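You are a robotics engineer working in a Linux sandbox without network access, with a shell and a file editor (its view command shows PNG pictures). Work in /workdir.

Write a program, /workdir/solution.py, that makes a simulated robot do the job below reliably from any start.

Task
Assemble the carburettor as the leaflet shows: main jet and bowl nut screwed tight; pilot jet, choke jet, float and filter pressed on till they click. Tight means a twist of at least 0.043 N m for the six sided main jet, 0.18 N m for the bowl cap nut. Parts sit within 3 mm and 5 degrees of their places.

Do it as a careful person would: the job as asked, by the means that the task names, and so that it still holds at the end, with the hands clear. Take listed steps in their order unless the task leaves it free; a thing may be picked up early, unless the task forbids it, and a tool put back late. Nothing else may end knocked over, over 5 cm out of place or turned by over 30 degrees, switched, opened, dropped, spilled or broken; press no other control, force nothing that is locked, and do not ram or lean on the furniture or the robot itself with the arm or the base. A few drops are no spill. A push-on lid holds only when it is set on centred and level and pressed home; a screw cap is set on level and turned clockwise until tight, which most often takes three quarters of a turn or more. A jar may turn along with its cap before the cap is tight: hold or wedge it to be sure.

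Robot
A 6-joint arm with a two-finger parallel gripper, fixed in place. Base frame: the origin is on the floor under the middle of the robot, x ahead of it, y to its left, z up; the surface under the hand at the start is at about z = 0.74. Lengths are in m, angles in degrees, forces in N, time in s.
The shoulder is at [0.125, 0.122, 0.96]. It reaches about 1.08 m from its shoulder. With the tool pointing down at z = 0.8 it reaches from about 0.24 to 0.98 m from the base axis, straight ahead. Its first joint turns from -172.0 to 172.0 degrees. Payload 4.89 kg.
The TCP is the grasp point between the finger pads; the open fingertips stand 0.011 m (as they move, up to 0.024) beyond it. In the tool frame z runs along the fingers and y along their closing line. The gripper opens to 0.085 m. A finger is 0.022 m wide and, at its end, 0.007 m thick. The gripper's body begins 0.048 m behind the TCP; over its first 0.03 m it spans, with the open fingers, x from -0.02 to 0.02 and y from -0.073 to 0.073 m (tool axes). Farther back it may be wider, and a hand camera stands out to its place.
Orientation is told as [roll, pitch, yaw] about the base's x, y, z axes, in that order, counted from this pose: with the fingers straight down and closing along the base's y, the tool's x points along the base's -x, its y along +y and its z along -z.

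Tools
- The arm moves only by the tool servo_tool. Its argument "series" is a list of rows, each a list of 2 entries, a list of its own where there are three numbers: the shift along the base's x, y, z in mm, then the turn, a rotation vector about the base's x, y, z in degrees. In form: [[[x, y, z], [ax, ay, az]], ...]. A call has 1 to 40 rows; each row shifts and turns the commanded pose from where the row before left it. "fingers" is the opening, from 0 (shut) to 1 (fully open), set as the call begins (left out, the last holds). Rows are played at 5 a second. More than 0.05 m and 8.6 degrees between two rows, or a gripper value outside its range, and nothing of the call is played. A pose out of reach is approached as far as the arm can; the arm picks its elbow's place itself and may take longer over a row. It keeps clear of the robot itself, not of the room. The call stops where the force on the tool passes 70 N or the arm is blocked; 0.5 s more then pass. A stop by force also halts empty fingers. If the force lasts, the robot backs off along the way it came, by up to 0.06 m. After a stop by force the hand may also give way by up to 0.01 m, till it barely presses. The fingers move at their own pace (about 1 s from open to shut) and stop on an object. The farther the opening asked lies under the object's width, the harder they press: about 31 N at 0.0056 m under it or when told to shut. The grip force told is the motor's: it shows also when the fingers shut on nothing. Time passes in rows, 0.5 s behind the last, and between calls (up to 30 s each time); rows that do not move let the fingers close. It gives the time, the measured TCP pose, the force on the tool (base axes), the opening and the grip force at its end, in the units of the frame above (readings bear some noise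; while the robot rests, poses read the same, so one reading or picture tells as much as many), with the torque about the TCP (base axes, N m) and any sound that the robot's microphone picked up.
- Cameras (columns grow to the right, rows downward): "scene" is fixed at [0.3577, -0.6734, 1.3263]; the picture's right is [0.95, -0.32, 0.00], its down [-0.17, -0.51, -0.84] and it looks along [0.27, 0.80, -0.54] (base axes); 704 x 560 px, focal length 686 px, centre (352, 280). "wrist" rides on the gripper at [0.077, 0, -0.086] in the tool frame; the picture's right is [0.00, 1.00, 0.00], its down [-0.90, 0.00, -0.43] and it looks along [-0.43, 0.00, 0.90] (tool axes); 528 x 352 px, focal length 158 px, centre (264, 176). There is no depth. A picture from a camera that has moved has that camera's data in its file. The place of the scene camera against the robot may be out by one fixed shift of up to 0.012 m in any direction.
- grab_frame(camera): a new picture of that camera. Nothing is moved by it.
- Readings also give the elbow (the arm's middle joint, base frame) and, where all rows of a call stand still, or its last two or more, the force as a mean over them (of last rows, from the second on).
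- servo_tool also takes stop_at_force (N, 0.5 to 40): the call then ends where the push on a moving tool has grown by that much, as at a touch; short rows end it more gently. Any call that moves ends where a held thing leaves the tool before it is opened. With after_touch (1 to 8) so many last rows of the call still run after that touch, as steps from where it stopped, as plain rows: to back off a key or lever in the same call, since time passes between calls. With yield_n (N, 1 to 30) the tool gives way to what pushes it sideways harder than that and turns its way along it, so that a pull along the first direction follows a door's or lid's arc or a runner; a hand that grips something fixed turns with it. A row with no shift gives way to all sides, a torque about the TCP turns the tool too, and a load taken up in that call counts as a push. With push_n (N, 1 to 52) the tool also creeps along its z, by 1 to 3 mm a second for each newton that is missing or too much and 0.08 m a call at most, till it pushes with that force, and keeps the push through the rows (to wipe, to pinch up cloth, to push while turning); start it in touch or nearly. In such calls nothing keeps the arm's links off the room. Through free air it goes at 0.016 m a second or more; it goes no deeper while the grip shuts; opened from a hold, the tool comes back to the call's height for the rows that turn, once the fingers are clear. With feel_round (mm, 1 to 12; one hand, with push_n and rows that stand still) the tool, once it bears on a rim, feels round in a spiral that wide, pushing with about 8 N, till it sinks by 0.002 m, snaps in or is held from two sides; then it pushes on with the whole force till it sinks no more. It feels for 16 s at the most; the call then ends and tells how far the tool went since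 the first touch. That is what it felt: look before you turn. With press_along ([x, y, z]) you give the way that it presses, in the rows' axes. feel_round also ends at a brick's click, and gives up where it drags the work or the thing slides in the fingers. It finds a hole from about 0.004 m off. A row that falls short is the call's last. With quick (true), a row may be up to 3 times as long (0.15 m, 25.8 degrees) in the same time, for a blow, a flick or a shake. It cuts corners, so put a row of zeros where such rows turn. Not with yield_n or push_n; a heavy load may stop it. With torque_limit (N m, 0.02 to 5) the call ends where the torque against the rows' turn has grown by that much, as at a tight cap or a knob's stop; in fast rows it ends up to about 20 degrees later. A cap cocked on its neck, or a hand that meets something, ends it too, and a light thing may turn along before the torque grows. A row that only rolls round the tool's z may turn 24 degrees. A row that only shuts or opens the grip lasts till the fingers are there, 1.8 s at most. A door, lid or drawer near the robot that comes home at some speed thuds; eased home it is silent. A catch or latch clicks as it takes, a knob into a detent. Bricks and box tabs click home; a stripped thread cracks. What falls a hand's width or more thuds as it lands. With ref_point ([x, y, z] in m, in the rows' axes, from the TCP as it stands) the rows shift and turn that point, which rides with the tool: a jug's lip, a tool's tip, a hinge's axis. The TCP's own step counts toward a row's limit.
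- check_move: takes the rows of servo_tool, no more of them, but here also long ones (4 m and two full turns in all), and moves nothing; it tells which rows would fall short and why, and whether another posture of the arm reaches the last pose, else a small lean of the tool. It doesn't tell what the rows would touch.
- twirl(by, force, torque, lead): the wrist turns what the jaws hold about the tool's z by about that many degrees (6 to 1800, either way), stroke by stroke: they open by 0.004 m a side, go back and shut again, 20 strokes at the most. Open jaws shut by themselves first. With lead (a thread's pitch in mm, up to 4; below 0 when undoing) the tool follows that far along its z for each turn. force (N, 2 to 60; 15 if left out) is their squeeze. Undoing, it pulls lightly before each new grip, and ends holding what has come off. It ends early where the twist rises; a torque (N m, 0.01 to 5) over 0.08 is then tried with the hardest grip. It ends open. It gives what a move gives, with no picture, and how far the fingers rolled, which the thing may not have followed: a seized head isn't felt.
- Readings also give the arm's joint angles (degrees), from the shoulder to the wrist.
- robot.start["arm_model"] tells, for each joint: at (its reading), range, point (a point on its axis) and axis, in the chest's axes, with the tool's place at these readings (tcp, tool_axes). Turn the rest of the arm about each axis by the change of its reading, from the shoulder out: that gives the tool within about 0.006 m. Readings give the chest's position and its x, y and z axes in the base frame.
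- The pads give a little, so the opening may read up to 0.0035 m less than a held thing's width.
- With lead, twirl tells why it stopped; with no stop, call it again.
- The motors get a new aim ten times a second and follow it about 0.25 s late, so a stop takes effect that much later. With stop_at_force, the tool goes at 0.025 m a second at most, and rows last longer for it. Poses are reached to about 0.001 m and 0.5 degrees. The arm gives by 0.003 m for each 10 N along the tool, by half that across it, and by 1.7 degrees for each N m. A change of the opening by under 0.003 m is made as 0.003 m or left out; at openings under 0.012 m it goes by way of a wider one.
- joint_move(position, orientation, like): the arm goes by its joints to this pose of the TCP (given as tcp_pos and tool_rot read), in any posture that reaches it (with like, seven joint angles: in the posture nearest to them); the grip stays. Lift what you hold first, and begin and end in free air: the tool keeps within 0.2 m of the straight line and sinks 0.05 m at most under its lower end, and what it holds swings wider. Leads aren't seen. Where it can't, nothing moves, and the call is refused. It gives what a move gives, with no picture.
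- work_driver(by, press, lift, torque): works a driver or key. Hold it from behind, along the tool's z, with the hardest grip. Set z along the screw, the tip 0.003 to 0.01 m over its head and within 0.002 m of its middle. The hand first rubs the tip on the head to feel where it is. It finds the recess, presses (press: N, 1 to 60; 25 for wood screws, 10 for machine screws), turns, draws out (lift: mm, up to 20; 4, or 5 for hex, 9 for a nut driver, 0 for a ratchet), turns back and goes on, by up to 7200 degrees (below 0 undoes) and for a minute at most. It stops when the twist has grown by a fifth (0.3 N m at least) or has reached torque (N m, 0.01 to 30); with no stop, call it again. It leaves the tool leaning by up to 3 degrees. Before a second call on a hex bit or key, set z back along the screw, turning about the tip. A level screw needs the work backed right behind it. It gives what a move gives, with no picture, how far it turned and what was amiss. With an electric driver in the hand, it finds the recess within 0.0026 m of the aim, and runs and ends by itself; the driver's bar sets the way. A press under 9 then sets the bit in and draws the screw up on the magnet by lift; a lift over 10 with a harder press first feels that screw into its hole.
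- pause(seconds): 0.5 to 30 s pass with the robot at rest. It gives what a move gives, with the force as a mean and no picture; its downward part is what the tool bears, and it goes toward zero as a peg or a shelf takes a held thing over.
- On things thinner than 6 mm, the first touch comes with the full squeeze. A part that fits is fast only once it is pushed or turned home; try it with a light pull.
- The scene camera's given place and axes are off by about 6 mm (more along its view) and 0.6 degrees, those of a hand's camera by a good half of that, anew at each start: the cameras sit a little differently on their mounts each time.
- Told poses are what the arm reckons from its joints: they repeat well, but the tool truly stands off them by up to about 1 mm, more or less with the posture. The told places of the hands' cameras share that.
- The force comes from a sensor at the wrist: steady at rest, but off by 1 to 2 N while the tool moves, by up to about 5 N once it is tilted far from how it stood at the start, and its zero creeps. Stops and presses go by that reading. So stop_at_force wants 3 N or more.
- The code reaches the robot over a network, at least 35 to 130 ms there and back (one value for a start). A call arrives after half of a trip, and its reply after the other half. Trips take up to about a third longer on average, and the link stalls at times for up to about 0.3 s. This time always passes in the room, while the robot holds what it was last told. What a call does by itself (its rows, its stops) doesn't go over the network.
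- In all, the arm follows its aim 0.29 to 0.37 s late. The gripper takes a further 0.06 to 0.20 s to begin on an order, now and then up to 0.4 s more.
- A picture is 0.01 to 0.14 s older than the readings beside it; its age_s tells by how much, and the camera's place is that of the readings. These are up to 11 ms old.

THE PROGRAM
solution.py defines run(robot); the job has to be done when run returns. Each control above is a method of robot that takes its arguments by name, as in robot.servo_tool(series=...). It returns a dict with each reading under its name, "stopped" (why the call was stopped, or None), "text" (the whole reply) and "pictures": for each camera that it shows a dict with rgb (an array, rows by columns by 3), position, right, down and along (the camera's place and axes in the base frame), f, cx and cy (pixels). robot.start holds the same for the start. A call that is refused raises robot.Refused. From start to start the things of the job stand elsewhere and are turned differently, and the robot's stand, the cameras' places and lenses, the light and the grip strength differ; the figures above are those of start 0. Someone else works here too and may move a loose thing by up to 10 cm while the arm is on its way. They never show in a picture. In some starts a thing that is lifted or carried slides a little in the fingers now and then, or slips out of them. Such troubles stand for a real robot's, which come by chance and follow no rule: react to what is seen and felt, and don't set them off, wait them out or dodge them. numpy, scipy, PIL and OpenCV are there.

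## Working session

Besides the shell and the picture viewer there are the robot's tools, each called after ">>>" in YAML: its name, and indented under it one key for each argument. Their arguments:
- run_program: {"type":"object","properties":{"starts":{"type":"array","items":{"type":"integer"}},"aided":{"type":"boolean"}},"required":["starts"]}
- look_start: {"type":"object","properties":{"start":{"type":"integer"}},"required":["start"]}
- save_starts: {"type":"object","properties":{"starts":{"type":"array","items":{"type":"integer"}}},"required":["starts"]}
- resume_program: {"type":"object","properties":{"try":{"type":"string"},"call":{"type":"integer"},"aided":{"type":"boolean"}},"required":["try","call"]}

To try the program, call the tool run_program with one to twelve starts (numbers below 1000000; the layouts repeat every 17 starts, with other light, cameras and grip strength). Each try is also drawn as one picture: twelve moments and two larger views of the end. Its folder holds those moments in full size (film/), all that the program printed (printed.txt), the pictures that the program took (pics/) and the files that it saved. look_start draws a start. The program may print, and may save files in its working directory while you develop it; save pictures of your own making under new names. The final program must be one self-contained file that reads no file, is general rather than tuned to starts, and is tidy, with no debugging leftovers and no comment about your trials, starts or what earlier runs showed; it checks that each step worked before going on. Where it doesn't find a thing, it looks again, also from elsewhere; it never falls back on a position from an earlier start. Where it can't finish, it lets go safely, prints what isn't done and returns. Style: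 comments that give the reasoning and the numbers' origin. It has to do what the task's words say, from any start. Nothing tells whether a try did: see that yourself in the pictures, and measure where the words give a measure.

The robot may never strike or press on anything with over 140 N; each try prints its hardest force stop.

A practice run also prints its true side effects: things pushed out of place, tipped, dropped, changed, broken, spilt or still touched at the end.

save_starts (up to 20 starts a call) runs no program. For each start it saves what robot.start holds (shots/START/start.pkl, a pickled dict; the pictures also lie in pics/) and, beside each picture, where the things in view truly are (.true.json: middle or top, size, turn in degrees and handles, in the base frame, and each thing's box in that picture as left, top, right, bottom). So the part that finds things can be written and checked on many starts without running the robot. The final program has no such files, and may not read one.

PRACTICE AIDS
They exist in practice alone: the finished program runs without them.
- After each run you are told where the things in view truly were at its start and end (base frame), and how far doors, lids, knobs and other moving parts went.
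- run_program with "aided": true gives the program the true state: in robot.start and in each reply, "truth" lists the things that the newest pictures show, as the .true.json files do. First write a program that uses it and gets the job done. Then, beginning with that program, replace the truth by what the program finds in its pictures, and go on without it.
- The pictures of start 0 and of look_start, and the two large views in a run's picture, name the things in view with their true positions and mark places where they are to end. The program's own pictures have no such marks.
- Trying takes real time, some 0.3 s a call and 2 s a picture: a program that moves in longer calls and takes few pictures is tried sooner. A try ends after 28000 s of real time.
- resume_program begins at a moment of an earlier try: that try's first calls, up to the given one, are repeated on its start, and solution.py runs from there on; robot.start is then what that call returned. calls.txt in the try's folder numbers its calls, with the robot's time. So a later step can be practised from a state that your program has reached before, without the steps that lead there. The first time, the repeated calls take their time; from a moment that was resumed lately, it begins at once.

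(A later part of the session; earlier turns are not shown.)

```bash
cd /workdir && ls && wc -l src/*.py solution.py
```

```text
build.sh
dev
pics
runs
shots
solution.py
src
start0
v
   177 src/a_geom.py
    81 src/b_models.py
   158 src/c_arm.py
    84 src/d_hand.py
   301 src/e_vision.py
   182 src/f_find.py
   268 src/g_world.py
   162 src/h_plan.py
   343 src/i_job.py
    26 src/j_dev.py
  1782 solution.py
  3564 total
```

```bash
cd /workdir && cat src/i_job.py
```

```text
# ---------------------------------------------------------------------------
# The job.
# ---------------------------------------------------------------------------

TOUCH = 4.0    # N; the least push that stands clear of the force sensor's errors

SLIM = ('choke jet', 'pilot jet', 'needle', 'tube', 'filter')

# Offsets (mm) at which a part is offered to its seat, till it goes in.
# They lie along and across the pads; a part can slide along them, but not across.
OFFSETS = sorted(((u, v) for u in np.arange(-3, 3.1) for v in (-1, 0, 1)), key=lambda o: o[0] ** 2 + 3 * o[1] ** 2)[:11]


class Job:
    def __init__(self, robot):
        self.arm = Arm(robot)
        self.world = World(self.arm)
        self.held = None       # (name, tool pose in the part's frame, width)
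        self.last_seen = None  # where the part in work left the fingers
        self.views = None      # pictures that have just shown where it is
        self.seated = None     # its seat, once it is let go there
        self.clicks = 0        # how many were heard before it was put in

    # -- Handling ------------------------------------------------------------

    def carry(self, goal):
        name, G, _ = self.held
        self.world.travel(goal, apply(inv(G), SHAPES[name].corners))
        self.check_grip()

    def check_grip(self):
        if self.arm.reply['grasp_force'] < 0.6 or self.arm.width < self.held[2] - 3:
            raise Slipped('it slipped out of the fingers')

    def close_on(self, name, width):
        """Shuts the fingers: hard on what bears it, as lightly as they can on the gasket."""
        arm = self.arm
        if name == 'gasket':
            # The squeeze grows by 6 N a millimetre, and a paper-thin frame breaks under 9 N. The
            # fingers ignore steps under 3 mm, so each trial begins from a wider opening.
            for opening in np.arange(width + 0.5, width - 2.5, -0.25):
                arm.grip(width + 6)
                if arm.grip(opening)['grasp_force'] >= 1.5:
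                    break
        else:
            # Half the squeeze is enough for the washer, which the full one can flip on edge.
            arm.grip(width - 3 if name == 'washer' else 0)
        log('grip', name, arm.width, arm.reply['grasp_force'])  # DEV

    def pick(self, name, views, G, width, pose, opening, square=True):
        """With `square`, the part has to be as wide in the fingers as the grasp says."""
        arm, world, shape = self.arm, self.world, SHAPES[name]
        arm.opening = opening
        world.travel(raised(pose @ G, CLEAR))
        # A last look, as someone may have moved the part meanwhile.
        view, others = world.look(), world.others(name)
        score = likeness([view], shape, pose, others)
        log('last look', name, score, world.told(name))  # DEV
        if score is not None and score < 0.15:
            raise Trouble('it was moved')
        pose = refine(views + [view], shape, pose, (1, 1, 0, 0, 0, 2), (1, 0, 0), others)
        T = pose @ G
        # Where the pads come within 2 mm of what the part lies on, they feel for it: that tells
        # the part's height better than the pictures do.
        spare = apply(T, box(*hand_boxes(opening)[0, :6]))[:, 2].min() - apply(pose, shape.corners)[:, 2].min()
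        feel = -1 < spare < 2
        arm.settle(raised(T, CLEAR))
        if not arm.lower(T[2, 3] + 6, TOUCH, 5):
            arm.settle(raised(T, 6))
            touched = arm.lower(T[2, 3] - feel * (spare + 3), TOUCH, 1.5)
            if feel and touched and abs(arm.pose[2, 3] - T[2, 3] + spare) < 2:
                log('felt', arm.pose[2, 3] - T[2, 3] + spare)  # DEV
                pose = raised(pose, arm.pose[2, 3] - T[2, 3] + spare)
        log('at part', inv(G) @ inv(pose) @ arm.pose, arm.reply['stopped'])  # DEV
        if arm.pose[2, 3] - T[2, 3] > 2:
            raise Trouble('the fingers met something above it')
        self.close_on(name, width)
        if arm.reply['grasp_force'] < 1.5 or arm.width < 3 or square and abs(arm.width - width) > 1 + 0.12 * width:
            world.misses.append(world.foot(name))
            arm.grip(opening)
            raise Trouble('the fingers did not close on it')
        # The fingers centre and square the part, but leave it where it was along the pads.
        slide = (inv(arm.pose) @ pose @ G)[:3, 3]
        self.held = name, G @ shift(-slide[0], 0, -slide[2]), arm.width
        del world.poses[name]
        arm.aim = arm.pose
        arm.move(raised(arm.aim, 20), step=8)
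        self.check_grip()
        world.look(); log('lifted', world.told(name, arm.pose @ inv(self.held[1])))  # DEV

    def let_go(self, spare):
        self.arm.grip(min(self.held[2] + spare, FULL_OPENING))
        self.held = None
        self.arm.move(raised(self.arm.aim, 25), step=10)

    def lay_down(self, pose):
        name, G, _ = self.held
        T = pose @ G
        self.carry(raised(T, CLEAR))
        self.arm.lower(T[2, 3] + 8, TOUCH, 5) or self.arm.lower(T[2, 3] - 4, 3, 1.5)
        log('laid', name, self.arm.pose[2, 3] - T[2, 3])  # DEV
        self.let_go(8)
        self.world.poses[name] = pose

    def places(self, name, G, width, near):
        """Poses on free bench in which a part that is held so can be laid, the roomiest first."""
        room = self.world.room(name)
        for spot in self.world.free_spots(name, near):
            for rest, period in RESTS[name]:
                for yaw in range(0, max(period, 1), 30):
                    ways = ways_to_pick(name, shift(*spot) @ turn(z=yaw) @ rest, G, width, room)
                    if ways and ways[0][0] > 2.5:
                        yield ways[0][1]

    def detour(self, planner, pose, plan):
        """A way to pick the part up, and a place to lay it from which it is easier to take."""
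        ways = []
        for pick in planner.picks(pose):
            for place in islice(self.places(planner.name, *pick[:2], pose[:3, 3]), 24):
                better = planner.direct(place)
                if better and better[0] > (plan[0] + 0.7 if plan else 0):
                    return pick, place
                ways.append((pick, place))
        # It may take two moves: first to where more grasps have room, then upright.
        return max(ways[:24], key=lambda way: len(planner.own_picks(way[1]))) if ways and not plan else None

    def take(self, name):
        """Picks the part up so that it can go to its seat, laying it elsewhere first if need be.

        Returns the seat's pose in the body's frame, and the height over it at which to let go.
        """
        world = self.world
        for _ in range(4):
            views = self.views or world.locate(name, self.last_seen)
            self.views, self.last_seen, pose = None, None, world.poses[name]
            planner = Planner(name, world.body, world.room(name))
            plan = planner.direct(pose)
            log('plan', name, pose, plan and (round(plan[0], 1), plan[1]))  # DEV
            detour = self.detour(planner, pose, plan) if plan is None or plan[0] < Planner.EASY else None
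            if detour:
                log('detour', detour[1])  # DEV
                self.pick(name, views, *detour[0], square=False)
                self.lay_down(detour[1])
                continue
            if plan is None:
                break
            _, _, pick, seat, height = plan
            self.pick(name, views, *pick)
            return inv(world.body) @ seat, height
        raise Trouble('the hand has no room to take it')

    # -- Fitting -------------------------------------------------------------

    def offer(self, name, seat, height):
        """Brings the held part into its seat, as deep as it goes under a light push."""
        arm, world, fit = self.arm, self.world, FITS[name]
        G = self.held[1]
        self.carry(raised(world.body @ seat @ G, fit.entry + 6))
        # The arm's told poses are off by up to 1 mm, with its posture: so the body is seen anew from here.
        view, part = world.look(), arm.pose @ inv(G)
        body = refine([view], SHAPES['body'], world.body, (1, 1, 0.3, 0, 0, 0.2), (1, 0, 0),
                      world.others('body') + [(SHAPES[name], part)])
        seen = refine([view], SHAPES[name], part, (2, 0, 2, 0, 4, 0), (3, 2, 1, 0), world.others(), arm.pose)  # DEV
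        log('hover', name, 'body', inv(world.body) @ body, 'hand', inv(arm.pose) @ seen @ inv(part) @ arm.pose, likeness([view], SHAPES[name], part, world.others()), likeness([view], SHAPES[name], seen, world.others()), world.told(name, part))  # DEV
        T, clear = body @ seat @ G, fit.entry + 3
        for u, v in OFFSETS:
            aside = np.cross(u * T[:3, 1], (0, 0, 1)) + v * T[:3, 1]
            arm.point(shift(*aside + (0, 0, clear)) @ T, inv(G)[:3, 3])
            log('aimed', inv(body @ seat) @ arm.pose @ inv(G))  # DEV
            arm.lower(T[2, 3] + height - 0.5, fit.push, 1.2)
            self.check_grip()
            depth = arm.pose[2, 3] - T[2, 3]
            log('offer', name, u, v, inv(body @ seat) @ arm.pose @ inv(G), arm.force, arm.reply['stopped'])  # DEV
            if depth < fit.inside:
                # After a push on the rim, a slim part may have swung aside in the fingers and passed outside.
                if (u, v) == (0, 0) or name not in SLIM or self.hemmed_in():
                    return body @ seat
                break
            if depth > fit.entry + 3:
                break
            clear = max(clear, depth + 2)
            arm.move(raised(arm.aim, clear - depth), step=8)
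        raise Trouble('it does not go into its place')

    def hemmed_in(self):
        """Whether the held part meets a wall within 2.5 mm on both sides."""
        start = self.arm.aim
        walls = [self.arm.move(start @ shift(y=y), step=0.7, rest=2, stop_at_force=3) for y in (2.5, -2.5)]
        self.arm.move(start, rest=2)
        log('hemmed', *walls)  # DEV
        return all(walls)

    def push_till_click(self, lowest):
        """Pushes straight down, harder each time: a push fit takes 6 to 30 N."""
        for force in (18, 26, 34):
            if self.arm.clicks == self.clicks:
                self.arm.lower(lowest - force / 3 - 2, force, 1)
                log('push', force, self.arm.pose[2, 3] - lowest, self.arm.clicks - self.clicks)  # DEV
        if self.arm.clicks == self.clicks:
            raise Trouble('it did not click')

    def feel_top(self, name, seat):
        """Touches the part's top with the shut fingertips. Returns how much higher it stands than it should."""
        arm, room = self.arm, self.world.room(name)
        top = SHAPES[name].corners[:, 2].max()
        T = max((seat @ grasps(0, top, along=along, spin=spin)[0][0]
                 for along in (0, -5, 5) for spin in range(0, 360, 15)),
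                key=lambda T: min(room.from_above(T, 0, -1), 2) - 0.1 * norm((T - seat)[:2, 3])
                - 0.003 * abs(arm.posture(T)[1] - arm.posture(arm.aim)[1]))
        self.world.travel(raised(T, 25))
        arm.grip(0)
        arm.settle(raised(T, 8))
        arm.lower(T[2, 3] - 4, TOUCH, 1.5)
        log('feel', name, arm.pose[2, 3] - T[2, 3], arm.reply['stopped'])  # DEV
        return arm.pose[2, 3] - T[2, 3]

    def screw(self, name, seat):
        """Turns the part clockwise by its flats till the twist has twice in a row reached its mark."""
        arm, room = self.arm, self.world.room(name)
        flats, tips, start, squeeze, torque, lead = THREADS[name]
        if self.held is None:
            T = max((raised(seat @ S @ grasps(flats, tips, spin=90)[0][0], start) for S in turns(60)),
                    key=lambda T: min(room(T, flats + 8), 1) - 0.01 * abs(arm.posture(T)[1] + 30))
            arm.opening = flats + 8
            self.world.travel(raised(T, 20))
            arm.settle(raised(T, 10))
            if arm.lower(T[2, 3], TOUCH, 2):
                raise Trouble('the fingers do not fit round it')
        self.held, tight = None, 0
        # Both threads are about three turns long.
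        for _ in range(5):
            reply = arm.read(arm.robot.twirl(by=480, force=squeeze, torque=torque, lead=lead))
            arm.aim, arm.opening = arm.pose, arm.width
            log('twirl', name, (inv(seat) @ arm.pose)[:3, 3] - (0, 0, fingertip(flats) + tips), reply.get('fingers rolled'), reply['stopped'])  # DEV
            stopped = 'rose to the torque' in (reply['stopped'] or '')
            tight = tight + 1 if stopped and (tight == 0 or reply['fingers rolled'] < 30) else int(stopped)
            if tight == 2:
                break
        arm.move(raised(arm.aim, 25), step=10)
        if tight < 2:
            raise Trouble('it does not come tight')

    def inspect(self, name, seat):
        """Looks whether the part lies in its seat. If it lies askew, it is to be taken from there."""
        world, shape = self.world, SHAPES[name]
        world.poses[name] = seat
        views, others = world.look_at(apply(seat, shape.middle), (150, 185, 230)), world.others(name)
        del world.poses[name]
        poses = [refine(views, shape, raised(seat, z), (2, 2, 2, 4, 4, 3 * (name in SAME_AFTER)), (3, 2, 1, 0), others)
                 for z in (0, 2.5, 5)]
        score, pose = max(((likeness(views, shape, T, others) or 0, T) for T in poses), key=lambda f: f[0])
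        off = norm(apply(pose, shape.corners) - apply(seat, shape.corners)).max()
        log('inspect', name, score, inv(seat) @ pose, off, world.told(name, seat))  # DEV
        if score < 0.25:
            raise Missing('it is not seen in its place')
        if off > 2.3:
            world.poses[name], self.views = pose, views
            raise Missing('it lies askew')

    def secure(self, name, seat):
        """Presses or screws home a part that stands in its seat, and checks that it is there."""
        if name in ('gasket', 'bowl', 'washer'):
            return self.inspect(name, seat)
        if name in THREADS:
            self.screw(name, seat)
        off = self.feel_top(name, seat)
        if off < -2.5:
            raise Missing('it is not felt in its place')
        if name in ('choke jet', 'pilot jet'):
            self.push_till_click(self.arm.pose[2, 3] - off)
        elif off > 1.5:
            lowest = self.arm.pose[2, 3] - off
            self.arm.lower(lowest, 10, 1.2)
            raise Trouble(f'it stood {off:.1f} mm too high')
        self.arm.move(raised(self.arm.aim, 25), step=10)

    def install(self, name):
        if self.seated is None:
            seat, height = self.take(name)
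            self.clicks = self.arm.clicks
            seat = self.offer(name, seat, height)
            # These two would tip under a fingertip, so they are pushed home in the grasp.
            if name in ('float', 'filter'):
                self.push_till_click((seat @ self.held[1])[2, 3])
            if name != 'nut' or self.held[1][2, 2] > -0.99:
                self.let_go(5)
            self.seated = seat
        if name not in ('float', 'filter'):
            self.secure(name, self.seated)
        log('done', name)  # DEV
        self.world.poses[name] = self.seated
        self.world.fitted.add(name)

    def recover(self, trouble):
        """Gets the hand empty and clear after a mishap."""
        arm = self.arm
        arm.aim = arm.pose
        if isinstance(trouble, Missing):
            self.seated, self.last_seen = None, self.world.body[:3, 3]
        if self.held and not isinstance(trouble, Slipped):
            try:
                name, G, width = self.held
                arm.move(raised(arm.aim, 20), step=8)
                self.lay_down(next(self.places(name, G, width, arm.pose[:3, 3])))
            except Slipped:
                pass
        if self.held:
            name, G, width = self.held
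            self.last_seen = self.world.foot(name, arm.pose @ inv(G))
            self.held = None
        arm.move(raised(arm.aim, 30), step=10)

    def assemble(self):
        self.world.survey()
        log('survey', {n: self.world.foot(n)[:2].round().tolist() for n in self.world.poses})  # DEV
        for name in PARTS:
            self.views = self.last_seen = self.seated = None
            for attempt in range(7):
                try:
                    self.install(name)
                    break
                except Trouble as trouble:
                    print(f'{name}: {trouble}')
                    log('TROUBLE', name, trouble)  # DEV
                    self.recover(trouble)
                    if 'not found' in str(trouble):  # DEV
                        return  # DEV
            else:
                return


def run(robot):
    job = Job(robot)
    DEV['job'] = job  # DEV
    try:
        job.assemble()
    except Trouble as trouble:
        print(trouble)
    job.arm.move(raised(job.arm.aim, 80), step=20)
    left = [name for name in PARTS if name not in job.world.fitted]
    print('Not fitted: ' + ', '.join(left) if left else 'The carburettor is assembled.')
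```

```bash
cd /workdir && cat src/a_geom.py src/b_models.py src/c_arm.py src/d_hand.py
```

```text
from itertools import islice
from typing import NamedTuple

import cv2
import numpy as np
from scipy import ndimage
from scipy.spatial import ConvexHull, cKDTree
from scipy.spatial.transform import Rotation

# ---------------------------------------------------------------------------
# Poses: 4 x 4 matrices, lengths in mm, angles in degrees.
# ---------------------------------------------------------------------------

def shift(x=0.0, y=0.0, z=0.0):
    T = np.eye(4)
    T[:3, 3] = x, y, z
    return T


def turn(x=0.0, y=0.0, z=0.0):
    """Rotation by the rotation vector (x, y, z)."""
    T = np.eye(4)
    T[:3, :3] = Rotation.from_rotvec([x, y, z], degrees=True).as_matrix()
    return T


def twist(v):
    """Pose from six numbers: a shift and a rotation vector."""
    return shift(*v[:3]) @ turn(*v[3:6])


def rotvec(T):
    return Rotation.from_matrix(T[:3, :3]).as_rotvec(degrees=True)


def inv(T):
    out = np.eye(4)
    out[:3, :3] = T[:3, :3].T
    out[:3, 3] = -T[:3, :3].T @ T[:3, 3]
    return out


def apply(T, points):
    return np.asarray(points, float) @ T[:3, :3].T + T[:3, 3]


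def heading(v):
    return np.degrees(np.arctan2(v[1], v[0]))


def wrap(angle, period=360.0):
    return (angle + period / 2) % period - period / 2


def norm(v):
    return np.linalg.norm(v, axis=-1)


# ---------------------------------------------------------------------------
# Shapes: every thing is a union of convex solids, each with a colour.
# ---------------------------------------------------------------------------

def box(x0, x1, y0, y1, z0, z1):
    return np.array([(x, y, z) for x in (x0, x1) for y in (y0, y1) for z in (z0, z1)], float)


def lathe(profile, x=0.0, y=0.0, sides=24):
    """Corners of an upright round (or six-sided) solid; profile is [(radius, z), ...]."""
    a = np.arange(sides) * 2 * np.pi / sides
    return np.vstack([np.c_[x + r * np.cos(a), y + r * np.sin(a), np.full(sides, z)]
                      for r, z in profile])


def rod(r, z0, z1, x=0.0, y=0.0, sides=24):
    return lathe([(r, z0), (r, z1)], x, y, sides)


def outline(hx, hy, r, steps=5):
    """Corners of a rectangle with half sides hx, hy and corner radius r."""
    a = np.linspace(0, np.pi / 2, steps)
    quarter = np.c_[hx - r + r * np.cos(a), hy - r + r * np.sin(a)]
    return np.vstack([quarter, quarter[::-1] * (-1, 1), -quarter, quarter[::-1] * (1, -1)])


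def slab(corners, z0, z1):
    return np.vstack([np.c_[corners, np.full(len(corners), z)] for z in (z0, z1)])


def ring(outer, inner, z0, z1):
    """A flat ring between two outlines, cut into convex pieces."""
    return [slab(np.array([outer[i - 1], outer[i], inner[i], inner[i - 1]]), z0, z1)
            for i in range(len(outer))]


class Shape:
    """Solids [(colour, corners), ...] with sample points along their edges."""

    def __init__(self, solids, spacing=1.0):
        self.solids, self.spacing = solids, spacing
        self.corners = np.vstack([c for _, c in solids])
        self.middle = (self.corners.min(0) + self.corners.max(0)) / 2
        self.radius = norm(self.corners - self.middle).max()
        stops = np.cumsum([len(c) for _, c in solids])
        self.spans = [slice(stop - len(c), stop) for stop, (_, c) in zip(stops, solids)]
        self.centres = np.array([c.mean(0) for _, c in solids])
        planes, ends, normals, base = [], [], [], 0
        for _, corners in solids:
            hull = ConvexHull(corners)
            planes.append(np.unique(hull.equations.round(5), axis=0))
            for i, (simplex, neighbours) in enumerate(zip(hull.simplices, hull.neighbors)):
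                for m, j in enumerate(neighbours):
                    n1, n2 = hull.equations[i, :3], hull.equations[j, :3]
                    if j > i and n1 @ n2 < 0.9999:
                        ends.append(base + np.delete(simplex, m))
                        normals.append((n1, n2))
            base += len(corners)
        self.first_plane = np.cumsum([0] + [len(p) for p in planes[:-1]])
        self.planes = np.vstack(planes)
        ends = np.array(ends)
        length = norm(self.corners[ends[:, 1]] - self.corners[ends[:, 0]])
        count = np.maximum(np.round(length / spacing), 1).astype(int)
        edge = np.repeat(np.arange(len(ends)), count)
        part = np.concatenate([(np.arange(n) + 0.5) / n for n in count])
        a, b = self.corners[ends[edge, 0]], self.corners[ends[edge, 1]]
        points = a + part[:, None] * (b - a)
        n1, n2 = np.array(normals)[edge].transpose(1, 0, 2)
        # A seam where two solids meet flush shows no edge.
        sharp = (n1 * n2).sum(1) < 0.8
        covered = (self.contains(points + 0.03 * n1 - 0.03 * n2)
                   | self.contains(points + 0.03 * n2 - 0.03 * n1))
        real = ~(sharp & covered & ~self.contains(points + 0.03 * (n1 + n2)))
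        self.points, self.n1, self.n2, self.sharp = points[real], n1[real], n2[real], sharp[real]
        self.tangents = ((b - a) / length[edge, None])[real]

    def back_to_front(self, eye):
        return np.argsort(self.centres @ (eye - self.middle))

    def distances(self, points):
        """Signed distance of the points to each solid (too small beside its corners)."""
        return np.maximum.reduceat(points @ self.planes[:, :3].T + self.planes[:, 3],
                                   self.first_plane, axis=1)

    def contains(self, points):
        return self.distances(points).min(1) < 0

    def skin(self, spacing):
        """Points spread over the outer faces."""
        points = []
        for _, corners in self.solids:
            for a, b, c in corners[ConvexHull(corners).simplices]:
                n = int(max(norm(np.array([b - a, c - a, c - b]))) / spacing) + 1
                u, v = np.mgrid[:n + 1, :n + 1].reshape(2, -1, 1) / n
                points.append((a + u * (b - a) + v * (c - a))[(u + v)[:, 0] < 1.001])
        points = np.vstack(points)
        points = points[np.unique((points / spacing).round(), axis=0, return_index=True)[1]]
        return np.vstack([self.corners, points[self.distances(points).min(1) > -0.2]])

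    def hides(self, points, eye):
        """Which points are hidden from the eye by one of the solids."""
        rays = eye - points
        rays /= norm(rays)[:, None]
        # The ray starts 0.4 mm out, and the solids are shrunk by 0.03 mm, so that
        # an edge isn't hidden by its own faces.
        height = (points + 0.4 * rays) @ self.planes[:, :3].T + self.planes[:, 3] + 0.03
        slope = rays @ self.planes[:, :3].T
        cross = -height / np.where(np.abs(slope) < 1e-9, 1e-9, slope)
        entering = slope <= -1e-9
        enter = np.maximum.reduceat(np.where(entering, cross, 0.0), self.first_plane, axis=1)
        leave = np.minimum.reduceat(np.where(entering, 1e9, cross), self.first_plane, axis=1)
        return (np.maximum(enter, 0) < leave).any(1)

    def seen_edges(self, eye):
        """Indices of the edge samples that show from the eye (in the shape's frame)."""
        rays = eye - self.points
        front1, front2 = (rays * self.n1).sum(1) > 0, (rays * self.n2).sum(1) > 0
        index = np.flatnonzero((front1 != front2) | (front1 & self.sharp))
        return index[~self.hides(self.points[index], eye)]


# ---------------------------------------------------------------------------
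# The things. Sizes are measured from camera pictures, to about 0.2 mm.
# A part's z runs along its axis as assembled, from its lower end up.
# ---------------------------------------------------------------------------

def along_y(corners, z):
    return apply(shift(z=z) @ turn(x=-90), corners)


def along_x(corners, y, z):
    return apply(shift(y=y, z=z) @ turn(y=90), corners)


def body_solids():
    """Origin on the table under the tower; x points to the forks and the leaflet."""
    solids = [('red', box(-49.7, 49.7, -64.8, 64.8, 0, 6)),
              ('grey', rod(15.5, 6, 60)),
              ('grey', slab(outline(33.1, 29.1, 6), 75, 80)),
              ('grey', slab(outline(29.6, 25.6, 3.1), 80, 84)),
              ('grey', box(-22, 22, -20, 20, 60, 75)),
              ('grey', box(19.2, 33.2, -57.5, -20, 68, 73)),
              ('brass', rod(2.55, 73, 85.5, 26.1, -50.5)),
              ('grey', along_y(rod(24.1, 33, 54.3, sides=40), 51.8)),
              ('grey', along_y(lathe([(17.4, 27), (24.1, 33)], sides=40), 51.8)),
              ('grey', along_y(rod(17.4, -51.6, 33, sides=40), 51.8)),
              ('brass', along_x(rod(5, -39, -35, sides=6), 0, 51.8)),
              ('black', along_x(rod(3, -35, -26), 0, 51.8)),
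              ('grey', along_x(rod(4.7, -26, -10), 0, 51.8))]
    solids += [('steel', rod(5.5, 6, 10, x, y, 6)) for x in (-39.2, 39.2) for y in (-54.1, 54.1)]
    # Choke socket, pilot socket, tower and needle seat, each with its dark bore.
    for colour, x, y, r, bore, top in (('grey', -21, -13, 6, 3.4, 93), ('grey', -21, 13, 5.25, 2.55, 92.7),
                                       ('grey', 0, 0, 7, 4.8, 118), ('brass', 16, 0, 5, 2.85, 92)):
        solids += [(colour, rod(r, 84, top, x, y)), ('black', rod(bore, top - 1, top + 0.1, x, y))]
    for y in (-17, 17):
        solids += [('grey', box(x0, x1, y - 1.9, y + 1.9, z0, z1)) for x0, x1, z0, z1 in
                   ((20.5, 28.5, 84, 98.9), (20.5, 22.65, 98.9, 104.4), (26.35, 28.5, 98.9, 104.4))]
    return solids


def float_solids():
    """Two black lobes, joined by a brass plate to the steel hinge pin."""
    solids = []
    for side in (-1, 1):
        middle = (side * 15.85, -5.35)
        solids.append(('black', np.vstack([slab(outline(6.45, 15.15, 2, 3) + middle, 1.2, 17.4),
                                           slab(outline(5.25, 13.95, 1, 3) + middle, 0, 18.6)])))
    return solids + [('steel', along_x(rod(1.5, -20, 20, sides=16), 17.6, 12.2)),
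                     ('brass', box(-12.3, 12.3, 4.7, 17.6, 11.7, 12.7))]


def circle(r):
    return rod(r, 0, 1)[:24, :2]


SHAPES = {name: Shape(solids, spacing) for name, spacing, solids in (
    ('body', 1.5, body_solids()),
    ('choke jet', 0.8, [('steel', lathe([(2.1, 0), (2.6, 0.5), (2.6, 8.2)])), ('green', rod(4.9, 8.2, 19))]),
    ('pilot jet', 0.8, [('brass', lathe([(1.35, 0), (1.85, 0.5), (1.85, 8)])), ('brass', rod(3.9, 8, 19))]),
    ('needle', 0.8, [('steel', lathe([(1, 0), (2.5, 2.5), (2.5, 15.1), (2.1, 15.5)]))]),
    ('tube', 0.8, [('brass', rod(3.4, 0, 26)), ('brass', rod(5.5, 26, 32)), ('brass', rod(2.6, 31, 32.1))]),
    ('main jet', 0.8, [('brass', lathe([(2.1, 0), (2.5, 0.4), (2.5, 4.7)])),
                       ('brass', apply(turn(z=30), rod(5.15, 4.7, 12.6, sides=6)))]),
    ('float', 1.0, float_solids()),
    ('gasket', 1.5, [('orange', c) for c in ring(outline(30.1, 34, 7), outline(26.1, 30, 3), 0, 1.5)]),
    ('bowl', 1.5, [('grey', slab(outline(29.1, 33.2, 6.2), 0, 31)), ('black', rod(7.2, 30, 31.1))]),
    ('washer', 1.0, [('red', c) for c in ring(circle(12.1), circle(7.35), 0, 2)]),
    ('nut', 1.0, [('brass', apply(turn(z=30), lathe([(12.7, 0), (12.7, 21.1), (11.3, 23)], sides=6))),
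                  ('brass', rod(7.1, -0.1, 1))]),
    ('filter', 1.0, [('black', rod(6.3, 0, 15.2)), ('white', rod(3, 42, 52)),
                     ('cream', lathe([(9, 15.2), (11, 17.2), (11, 40), (9, 42)]))]),
    ('jet block', 4.0, [('wood', box(-70, 70, -50, 50, 0, 10)), ('wood', box(43, 47, 9, 41, 10, 17))]),
    ('ribbed board', 3.0, [('wood', box(-45, 45, -20, 20, 0, 6)), ('wood', box(-45, 45, -16, -8, 6, 14)),
                           ('wood', box(-45, 45, 8, 16, 6, 14))]),
    ('peg block', 3.0, [('wood', box(-25, 25, -25, 25, 0, 10)), ('wood', rod(2.5, 10, 17))]),
    ('fuse block', 4.0, [('pine', box(-65, 65, -55, 55, 0, 16)), ('pine', box(-48, 48, -38, 38, 16, 24))]),
    ('leaflet', 8.0, [('white', np.array([(x, y, z) for x, z in ((0, 0), (193, 0), (193, 265))
                                          for y in (-210, 210)], float))]),
)}
SHAPES['other leaflet'] = SHAPES['leaflet']


# ---------------------------------------------------------------------------
# The arm.
# ---------------------------------------------------------------------------

DOWN = np.diag([-1.0, 1.0, -1.0, 1.0])   # tool axes at roll, pitch, yaw = 0
FULL_OPENING = 85.0
ROW_SHIFT, ROW_TURN, ROWS = 45.0, 8.2, 40  # just under servo_tool's limits
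STILL = [[0.0, 0.0, 0.0], [0.0, 0.0, 0.0]]


class Trouble(Exception):
    """A step didn't work out; the message says what was seen or felt."""


class Slipped(Trouble):
    """The held part has left the fingers."""


class Missing(Trouble):
    """The part was let go at its seat, but isn't in it."""


def raised(T, by):
    return shift(z=by) @ T


def fingertip(opening):
    """How far the fingertips stand beyond the TCP: they swing on 57 mm links."""
    return np.sqrt(57.15 ** 2 - (opening / 2 - 6.3) ** 2) - 32.8


def lean_and_yaw(T):
    """Splits an orientation into a yaw about the vertical and a lean away from it."""
    axis = np.cross((0, 0, -1), T[:3, 2])
    lean = axis / max(norm(axis), 1e-9) * np.degrees(np.arctan2(norm(axis), -T[2, 2]))
    return lean, heading((turn(*-lean) @ T @ DOWN)[:3, 0])


class Arm:
    """Moves the tool by poses. `aim` is the commanded pose, `pose` the measured one."""

    def __init__(self, robot):
        self.robot = robot
        self.opening = FULL_OPENING
        self.clicks = 0
        self.read(robot.start)
        self.aim = self.pose
        model = robot.start['arm_model']
        chest = np.array(robot.start['chest position']) * 1000
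        point, axis = chest + np.array(model['point']) * 1000, np.array(model['axis'])

        def across(a, b):
            return norm(np.cross(point[a] - point[b], axis[1]))

        self.base = point[0]
        self.upper_arm, self.forearm = across(1, 3), across(3, 4)
        self.side_offset = (point[6] - point[0]) @ axis[1]
        self.wrist_link = (point[5] - point[6]) @ axis[5]
        self.hand_length = (chest + np.array(model['tcp']) * 1000 - point[5]) @ axis[6]

    def read(self, reply):
        self.pose = shift(*np.array(reply['tcp_pos']) * 1000)
        self.pose[:3, :3] = (Rotation.from_euler('xyz', reply['tool_rot'], degrees=True).as_matrix()
                             @ DOWN[:3, :3])
        self.width = reply['gripper_width'] * 1000
        self.force = np.array(reply['contact_force'])
        self.clicks += 'snap' in str(reply.get('heard'))
        self.reply = reply
        return reply

    def posture(self, T):
        """First joint, last joint, stretch (0 to 1) and the wrist's centres for a tool pose."""
        wrist = T[:3, 3] - self.hand_length * T[:3, 2]
        out = wrist - self.base
        swing = heading(out) - np.degrees(np.arcsin(min(self.side_offset / norm(out[:2]), 1)))
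        side = turn(z=swing)[:3, 1]
        link = np.cross(side, T[:3, 2])
        link /= norm(link)
        roll = np.degrees(np.arctan2(np.cross(link, T[:3, 0]) @ T[:3, 2], link @ T[:3, 0]))
        knee = wrist + self.wrist_link * link
        forearm_end = knee - self.side_offset * side
        stretch = norm(forearm_end - self.base) / (self.upper_arm + self.forearm)
        return swing, roll, stretch, np.array([wrist, knee, forearm_end])

    def between(self, A, B, step=ROW_SHIFT):
        """Poses on the straight way from A to B, yawing round the way that the last joint allows."""
        (lean_a, yaw_a), (lean_b, yaw_b) = lean_and_yaw(A), lean_and_yaw(B)
        change = np.subtract(self.posture(B)[:2], self.posture(A)[:2])
        by_joints = change[0] - change[1]
        yaw = by_joints + wrap(yaw_b - yaw_a - by_joints)
        way, lean = B[:3, 3] - A[:3, 3], lean_b - lean_a
        n = int(max(norm(way) / step, (abs(yaw) + norm(lean)) / ROW_TURN)) + 1
        return [shift(*A[:3, 3] + s * way) @ turn(*lean_a + s * lean) @ turn(z=yaw_a + s * yaw) @ DOWN
                for s in np.arange(1, n + 1) / n]

    def rows(self, poses):
        return [[(B[:3, 3] - A[:3, 3]).tolist(), rotvec(B @ inv(A)).tolist()]
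                for A, B in zip([self.aim] + poses, poses)]

    def servo(self, rows, **options):
        return self.read(self.robot.servo_tool(series=rows, fingers=self.opening / FULL_OPENING, **options))

    def lags(self, T):
        """Whether the tool is farther from T than the arm's give under its load explains."""
        off = max(norm((T - self.pose)[:3, 3]), norm(rotvec(T @ inv(self.pose))))
        return off > 2.5 + 0.6 * norm(self.force)

    def move(self, *stops, step=ROW_SHIFT, rest=1, **options):
        """Goes through the stops in straight lines. Returns why it was stopped, or None."""
        poses = []
        for A, B in zip((self.aim,) + stops, stops):
            poses += self.between(A, B, step)
        poses += [poses[-1]] * rest
        for i in range(0, len(poses), ROWS):
            part = poses[i:i + ROWS]
            stopped = self.servo(self.rows(part), **options)['stopped']
            # After a long swing, the arm may need a moment more.
            if not stopped and self.lags(part[-1]):
                stopped = self.servo([STILL] * 5)['stopped'] or self.lags(part[-1]) and 'the arm fell short'
                log('LAG', inv(part[-1]) @ self.pose, self.force, stopped)  # DEV
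            if stopped and 'left the tool' in stopped:
                self.aim = self.pose
                raise Slipped('it slipped out of the fingers')
            self.aim = self.pose if stopped else part[-1]
            if stopped:
                return stopped
        return None

    def lower(self, z, force, step):
        """Goes straight down to the height z in steps of that length, or till it pushes with that force."""
        return self.move(raised(self.aim, z - self.aim[2, 3]), step=step, stop_at_force=force)

    def grip(self, opening):
        self.opening = opening
        return self.servo([STILL])

    def settle(self, T):
        """Takes out what the pose is off by. The arm's aim goes in steps of 1 mm and 0.5 degrees."""
        for _ in range(2):
            self.aim = self.pose
            if np.abs(T - self.pose)[:3, 3].max() < 0.55 and norm(rotvec(T @ inv(self.pose))) < 0.6:
                break
            self.move(T, rest=2)
        self.aim = self.pose

    def point(self, T, tip):
        """Settles at T, then leans the tool by up to 1.5 degrees till the tip (a point in the tool's
        frame) stands over its place to 0.2 mm: finer than a shift can do."""
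        self.settle(T)
        for _ in range(3):
            lever = self.pose[:3, :3] @ tip
            miss = (apply(T, tip) - apply(self.pose, tip)) * (1, 1, 0)
            lean = np.degrees(np.cross(lever * (0, 0, 1), miss)) / lever[2] ** 2
            if norm(miss) < 0.2 or norm(lean) < 0.3 or norm(rotvec(turn(*lean) @ self.pose @ inv(T))) > 1.5:
                break
            self.move(shift(*self.aim[:3, 3]) @ turn(*lean) @ shift(*-self.aim[:3, 3]) @ self.aim, rest=2)


# ---------------------------------------------------------------------------
# Room for the hand.
# ---------------------------------------------------------------------------

def hand_boxes(opening):
    """Boxes round the hand in the tool frame: (x0, x1, y0, y1, z0, z1, wanted gap).

    With a pair of openings, they hold the fingers all the way between the two.
    """
    face, wide = np.min(opening) / 2, np.max(opening) / 2
    tip, short = fingertip(2 * face), fingertip(2 * wide)
    finger = [(-11, 11, face, wide + 7, short - 38, tip, 0.0),               # pad
              (-7.5, 7.5, face, wide + 13.5, short - 40, tip - 6, 0.0),      # its backing
              (-14, 14, face, wide + 32, short - 66, tip - 39, 1.0),         # knuckle
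              (-20, 20, 0, max(wide + 32, 62), -100, tip - 62, 2.0)]         # links
    return np.array(finger + [(x0, x1, -y1, -y0, z0, z1, gap) for x0, x1, y0, y1, z0, z1, gap in finger]
                    + [(-40, 40, -40, 40, -200, -75, 3.0),               # gripper body and flange
                       (-56, -35, -18, 18, -122, -84, 3.0),              # its plug
                       (35, 75, -10, 10, -132, -100, 3.0),               # camera stalk
                       (70, 88, -14, 14, -118, -84, 3.0),                # camera
                       (65, 99, -14, 14, -108, -88, 3.0)], float)


WRIST_RADIUS = 85.0   # holds each wrist joint's housing, with a gap

# Spacing of the points that stand for a thing, and the gap to keep from it.
# The leaflet stands loose and is placed least exactly.
OBSTACLES = {'leaflet': (9.0, 12.0), 'other leaflet': (9.0, 12.0),
             'fuse block': (6.0, 5.0), 'jet block': (4.0, 1.0),
             'ribbed board': (3.0, 1.0), 'peg block': (3.0, 1.0), 'bowl': (3.0, 0.5), 'body': (2.5, 0.0)}
SKINS = {name: shape.skin(OBSTACLES.get(name, (2.0,))[0]) for name, shape in SHAPES.items()}


class Room:
    """Tells the room round the hand (mm, 15 at most) among things at the given poses."""

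    def __init__(self, arm, table, poses):
        self.arm, self.table = arm, table
        self.clouds = [apply(pose, SKINS[name]) for name, pose in poses.items()]
        self.gaps = [OBSTACLES.get(name, (0, 0.5))[1] for name in poses]
        self.middles = np.array([apply(pose, SHAPES[name].middle) for name, pose in poses.items()]).reshape(-1, 3)
        self.radii = np.array([SHAPES[name].radius for name in poses])

    def __call__(self, T, opening, load=None, table=True):
        """`load`: corners of a held part in the tool frame. Without `table`, the pads may touch the table."""
        _, roll, stretch, joints = self.arm.posture(T)
        # The last joint ends near 170 degrees; nearer than 200 mm the wrist meets the arm's own stand.
        if abs(roll) > 163 or stretch > 0.97 or norm(joints[:, :2] - self.arm.base[:2]).min() < 200:
            return -99.0
        boxes = hand_boxes(opening)
        if load is not None:
            boxes = np.vstack([boxes, np.r_[np.c_[load.min(0), load.max(0)].ravel(), 0]])
        middle, half = (boxes[:, 1:6:2] + boxes[:, 0:6:2]) / 2, (boxes[:, 1:6:2] - boxes[:, 0:6:2]) / 2

        def distances(points):
            out = np.abs(points[:, None] - middle) - half
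            return (norm(np.maximum(out, 0)) + np.minimum(out.max(2), 0) - boxes[:, 6]).min(1)

        above = apply(T, middle)[:, 2] - half @ np.abs(T[2, :3]) - boxes[:, 6] - self.table
        if not table:
            above[boxes[:, 6] == 0] += 15 * (above[boxes[:, 6] == 0] > -1.0)
        least = min(15.0, above.min(), joints[:, 2].min() - WRIST_RADIUS - self.table)
        low, high = (middle - half).min(0) - 27, (middle + half).max(0) + 27
        near_hand = distances(apply(inv(T), self.middles)) < self.radii + 27
        for cloud, gap, centre, radius, near in zip(self.clouds, self.gaps, self.middles, self.radii, near_hand):
            for joint in joints[norm(joints - centre) < radius + WRIST_RADIUS + 27]:
                least = min(least, norm(cloud - joint).min() - gap - WRIST_RADIUS)
            if near:
                local = apply(inv(T), cloud)
                local = local[((local > low) & (local < high)).all(1)]
                if len(local):
                    least = min(least, distances(local).min() - gap)
        return least

    def from_above(self, T, opening, wanted=15.0, table=True):
        """The least room on the way straight down to T; gives up where it's less than `wanted`."""
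        least = self(T, opening, table=table)
        for height in (8, 20, 40, 70, 110):
            if least < wanted:
                break
            least = min(least, self(raised(T, height), opening, table=table))
        return least
```

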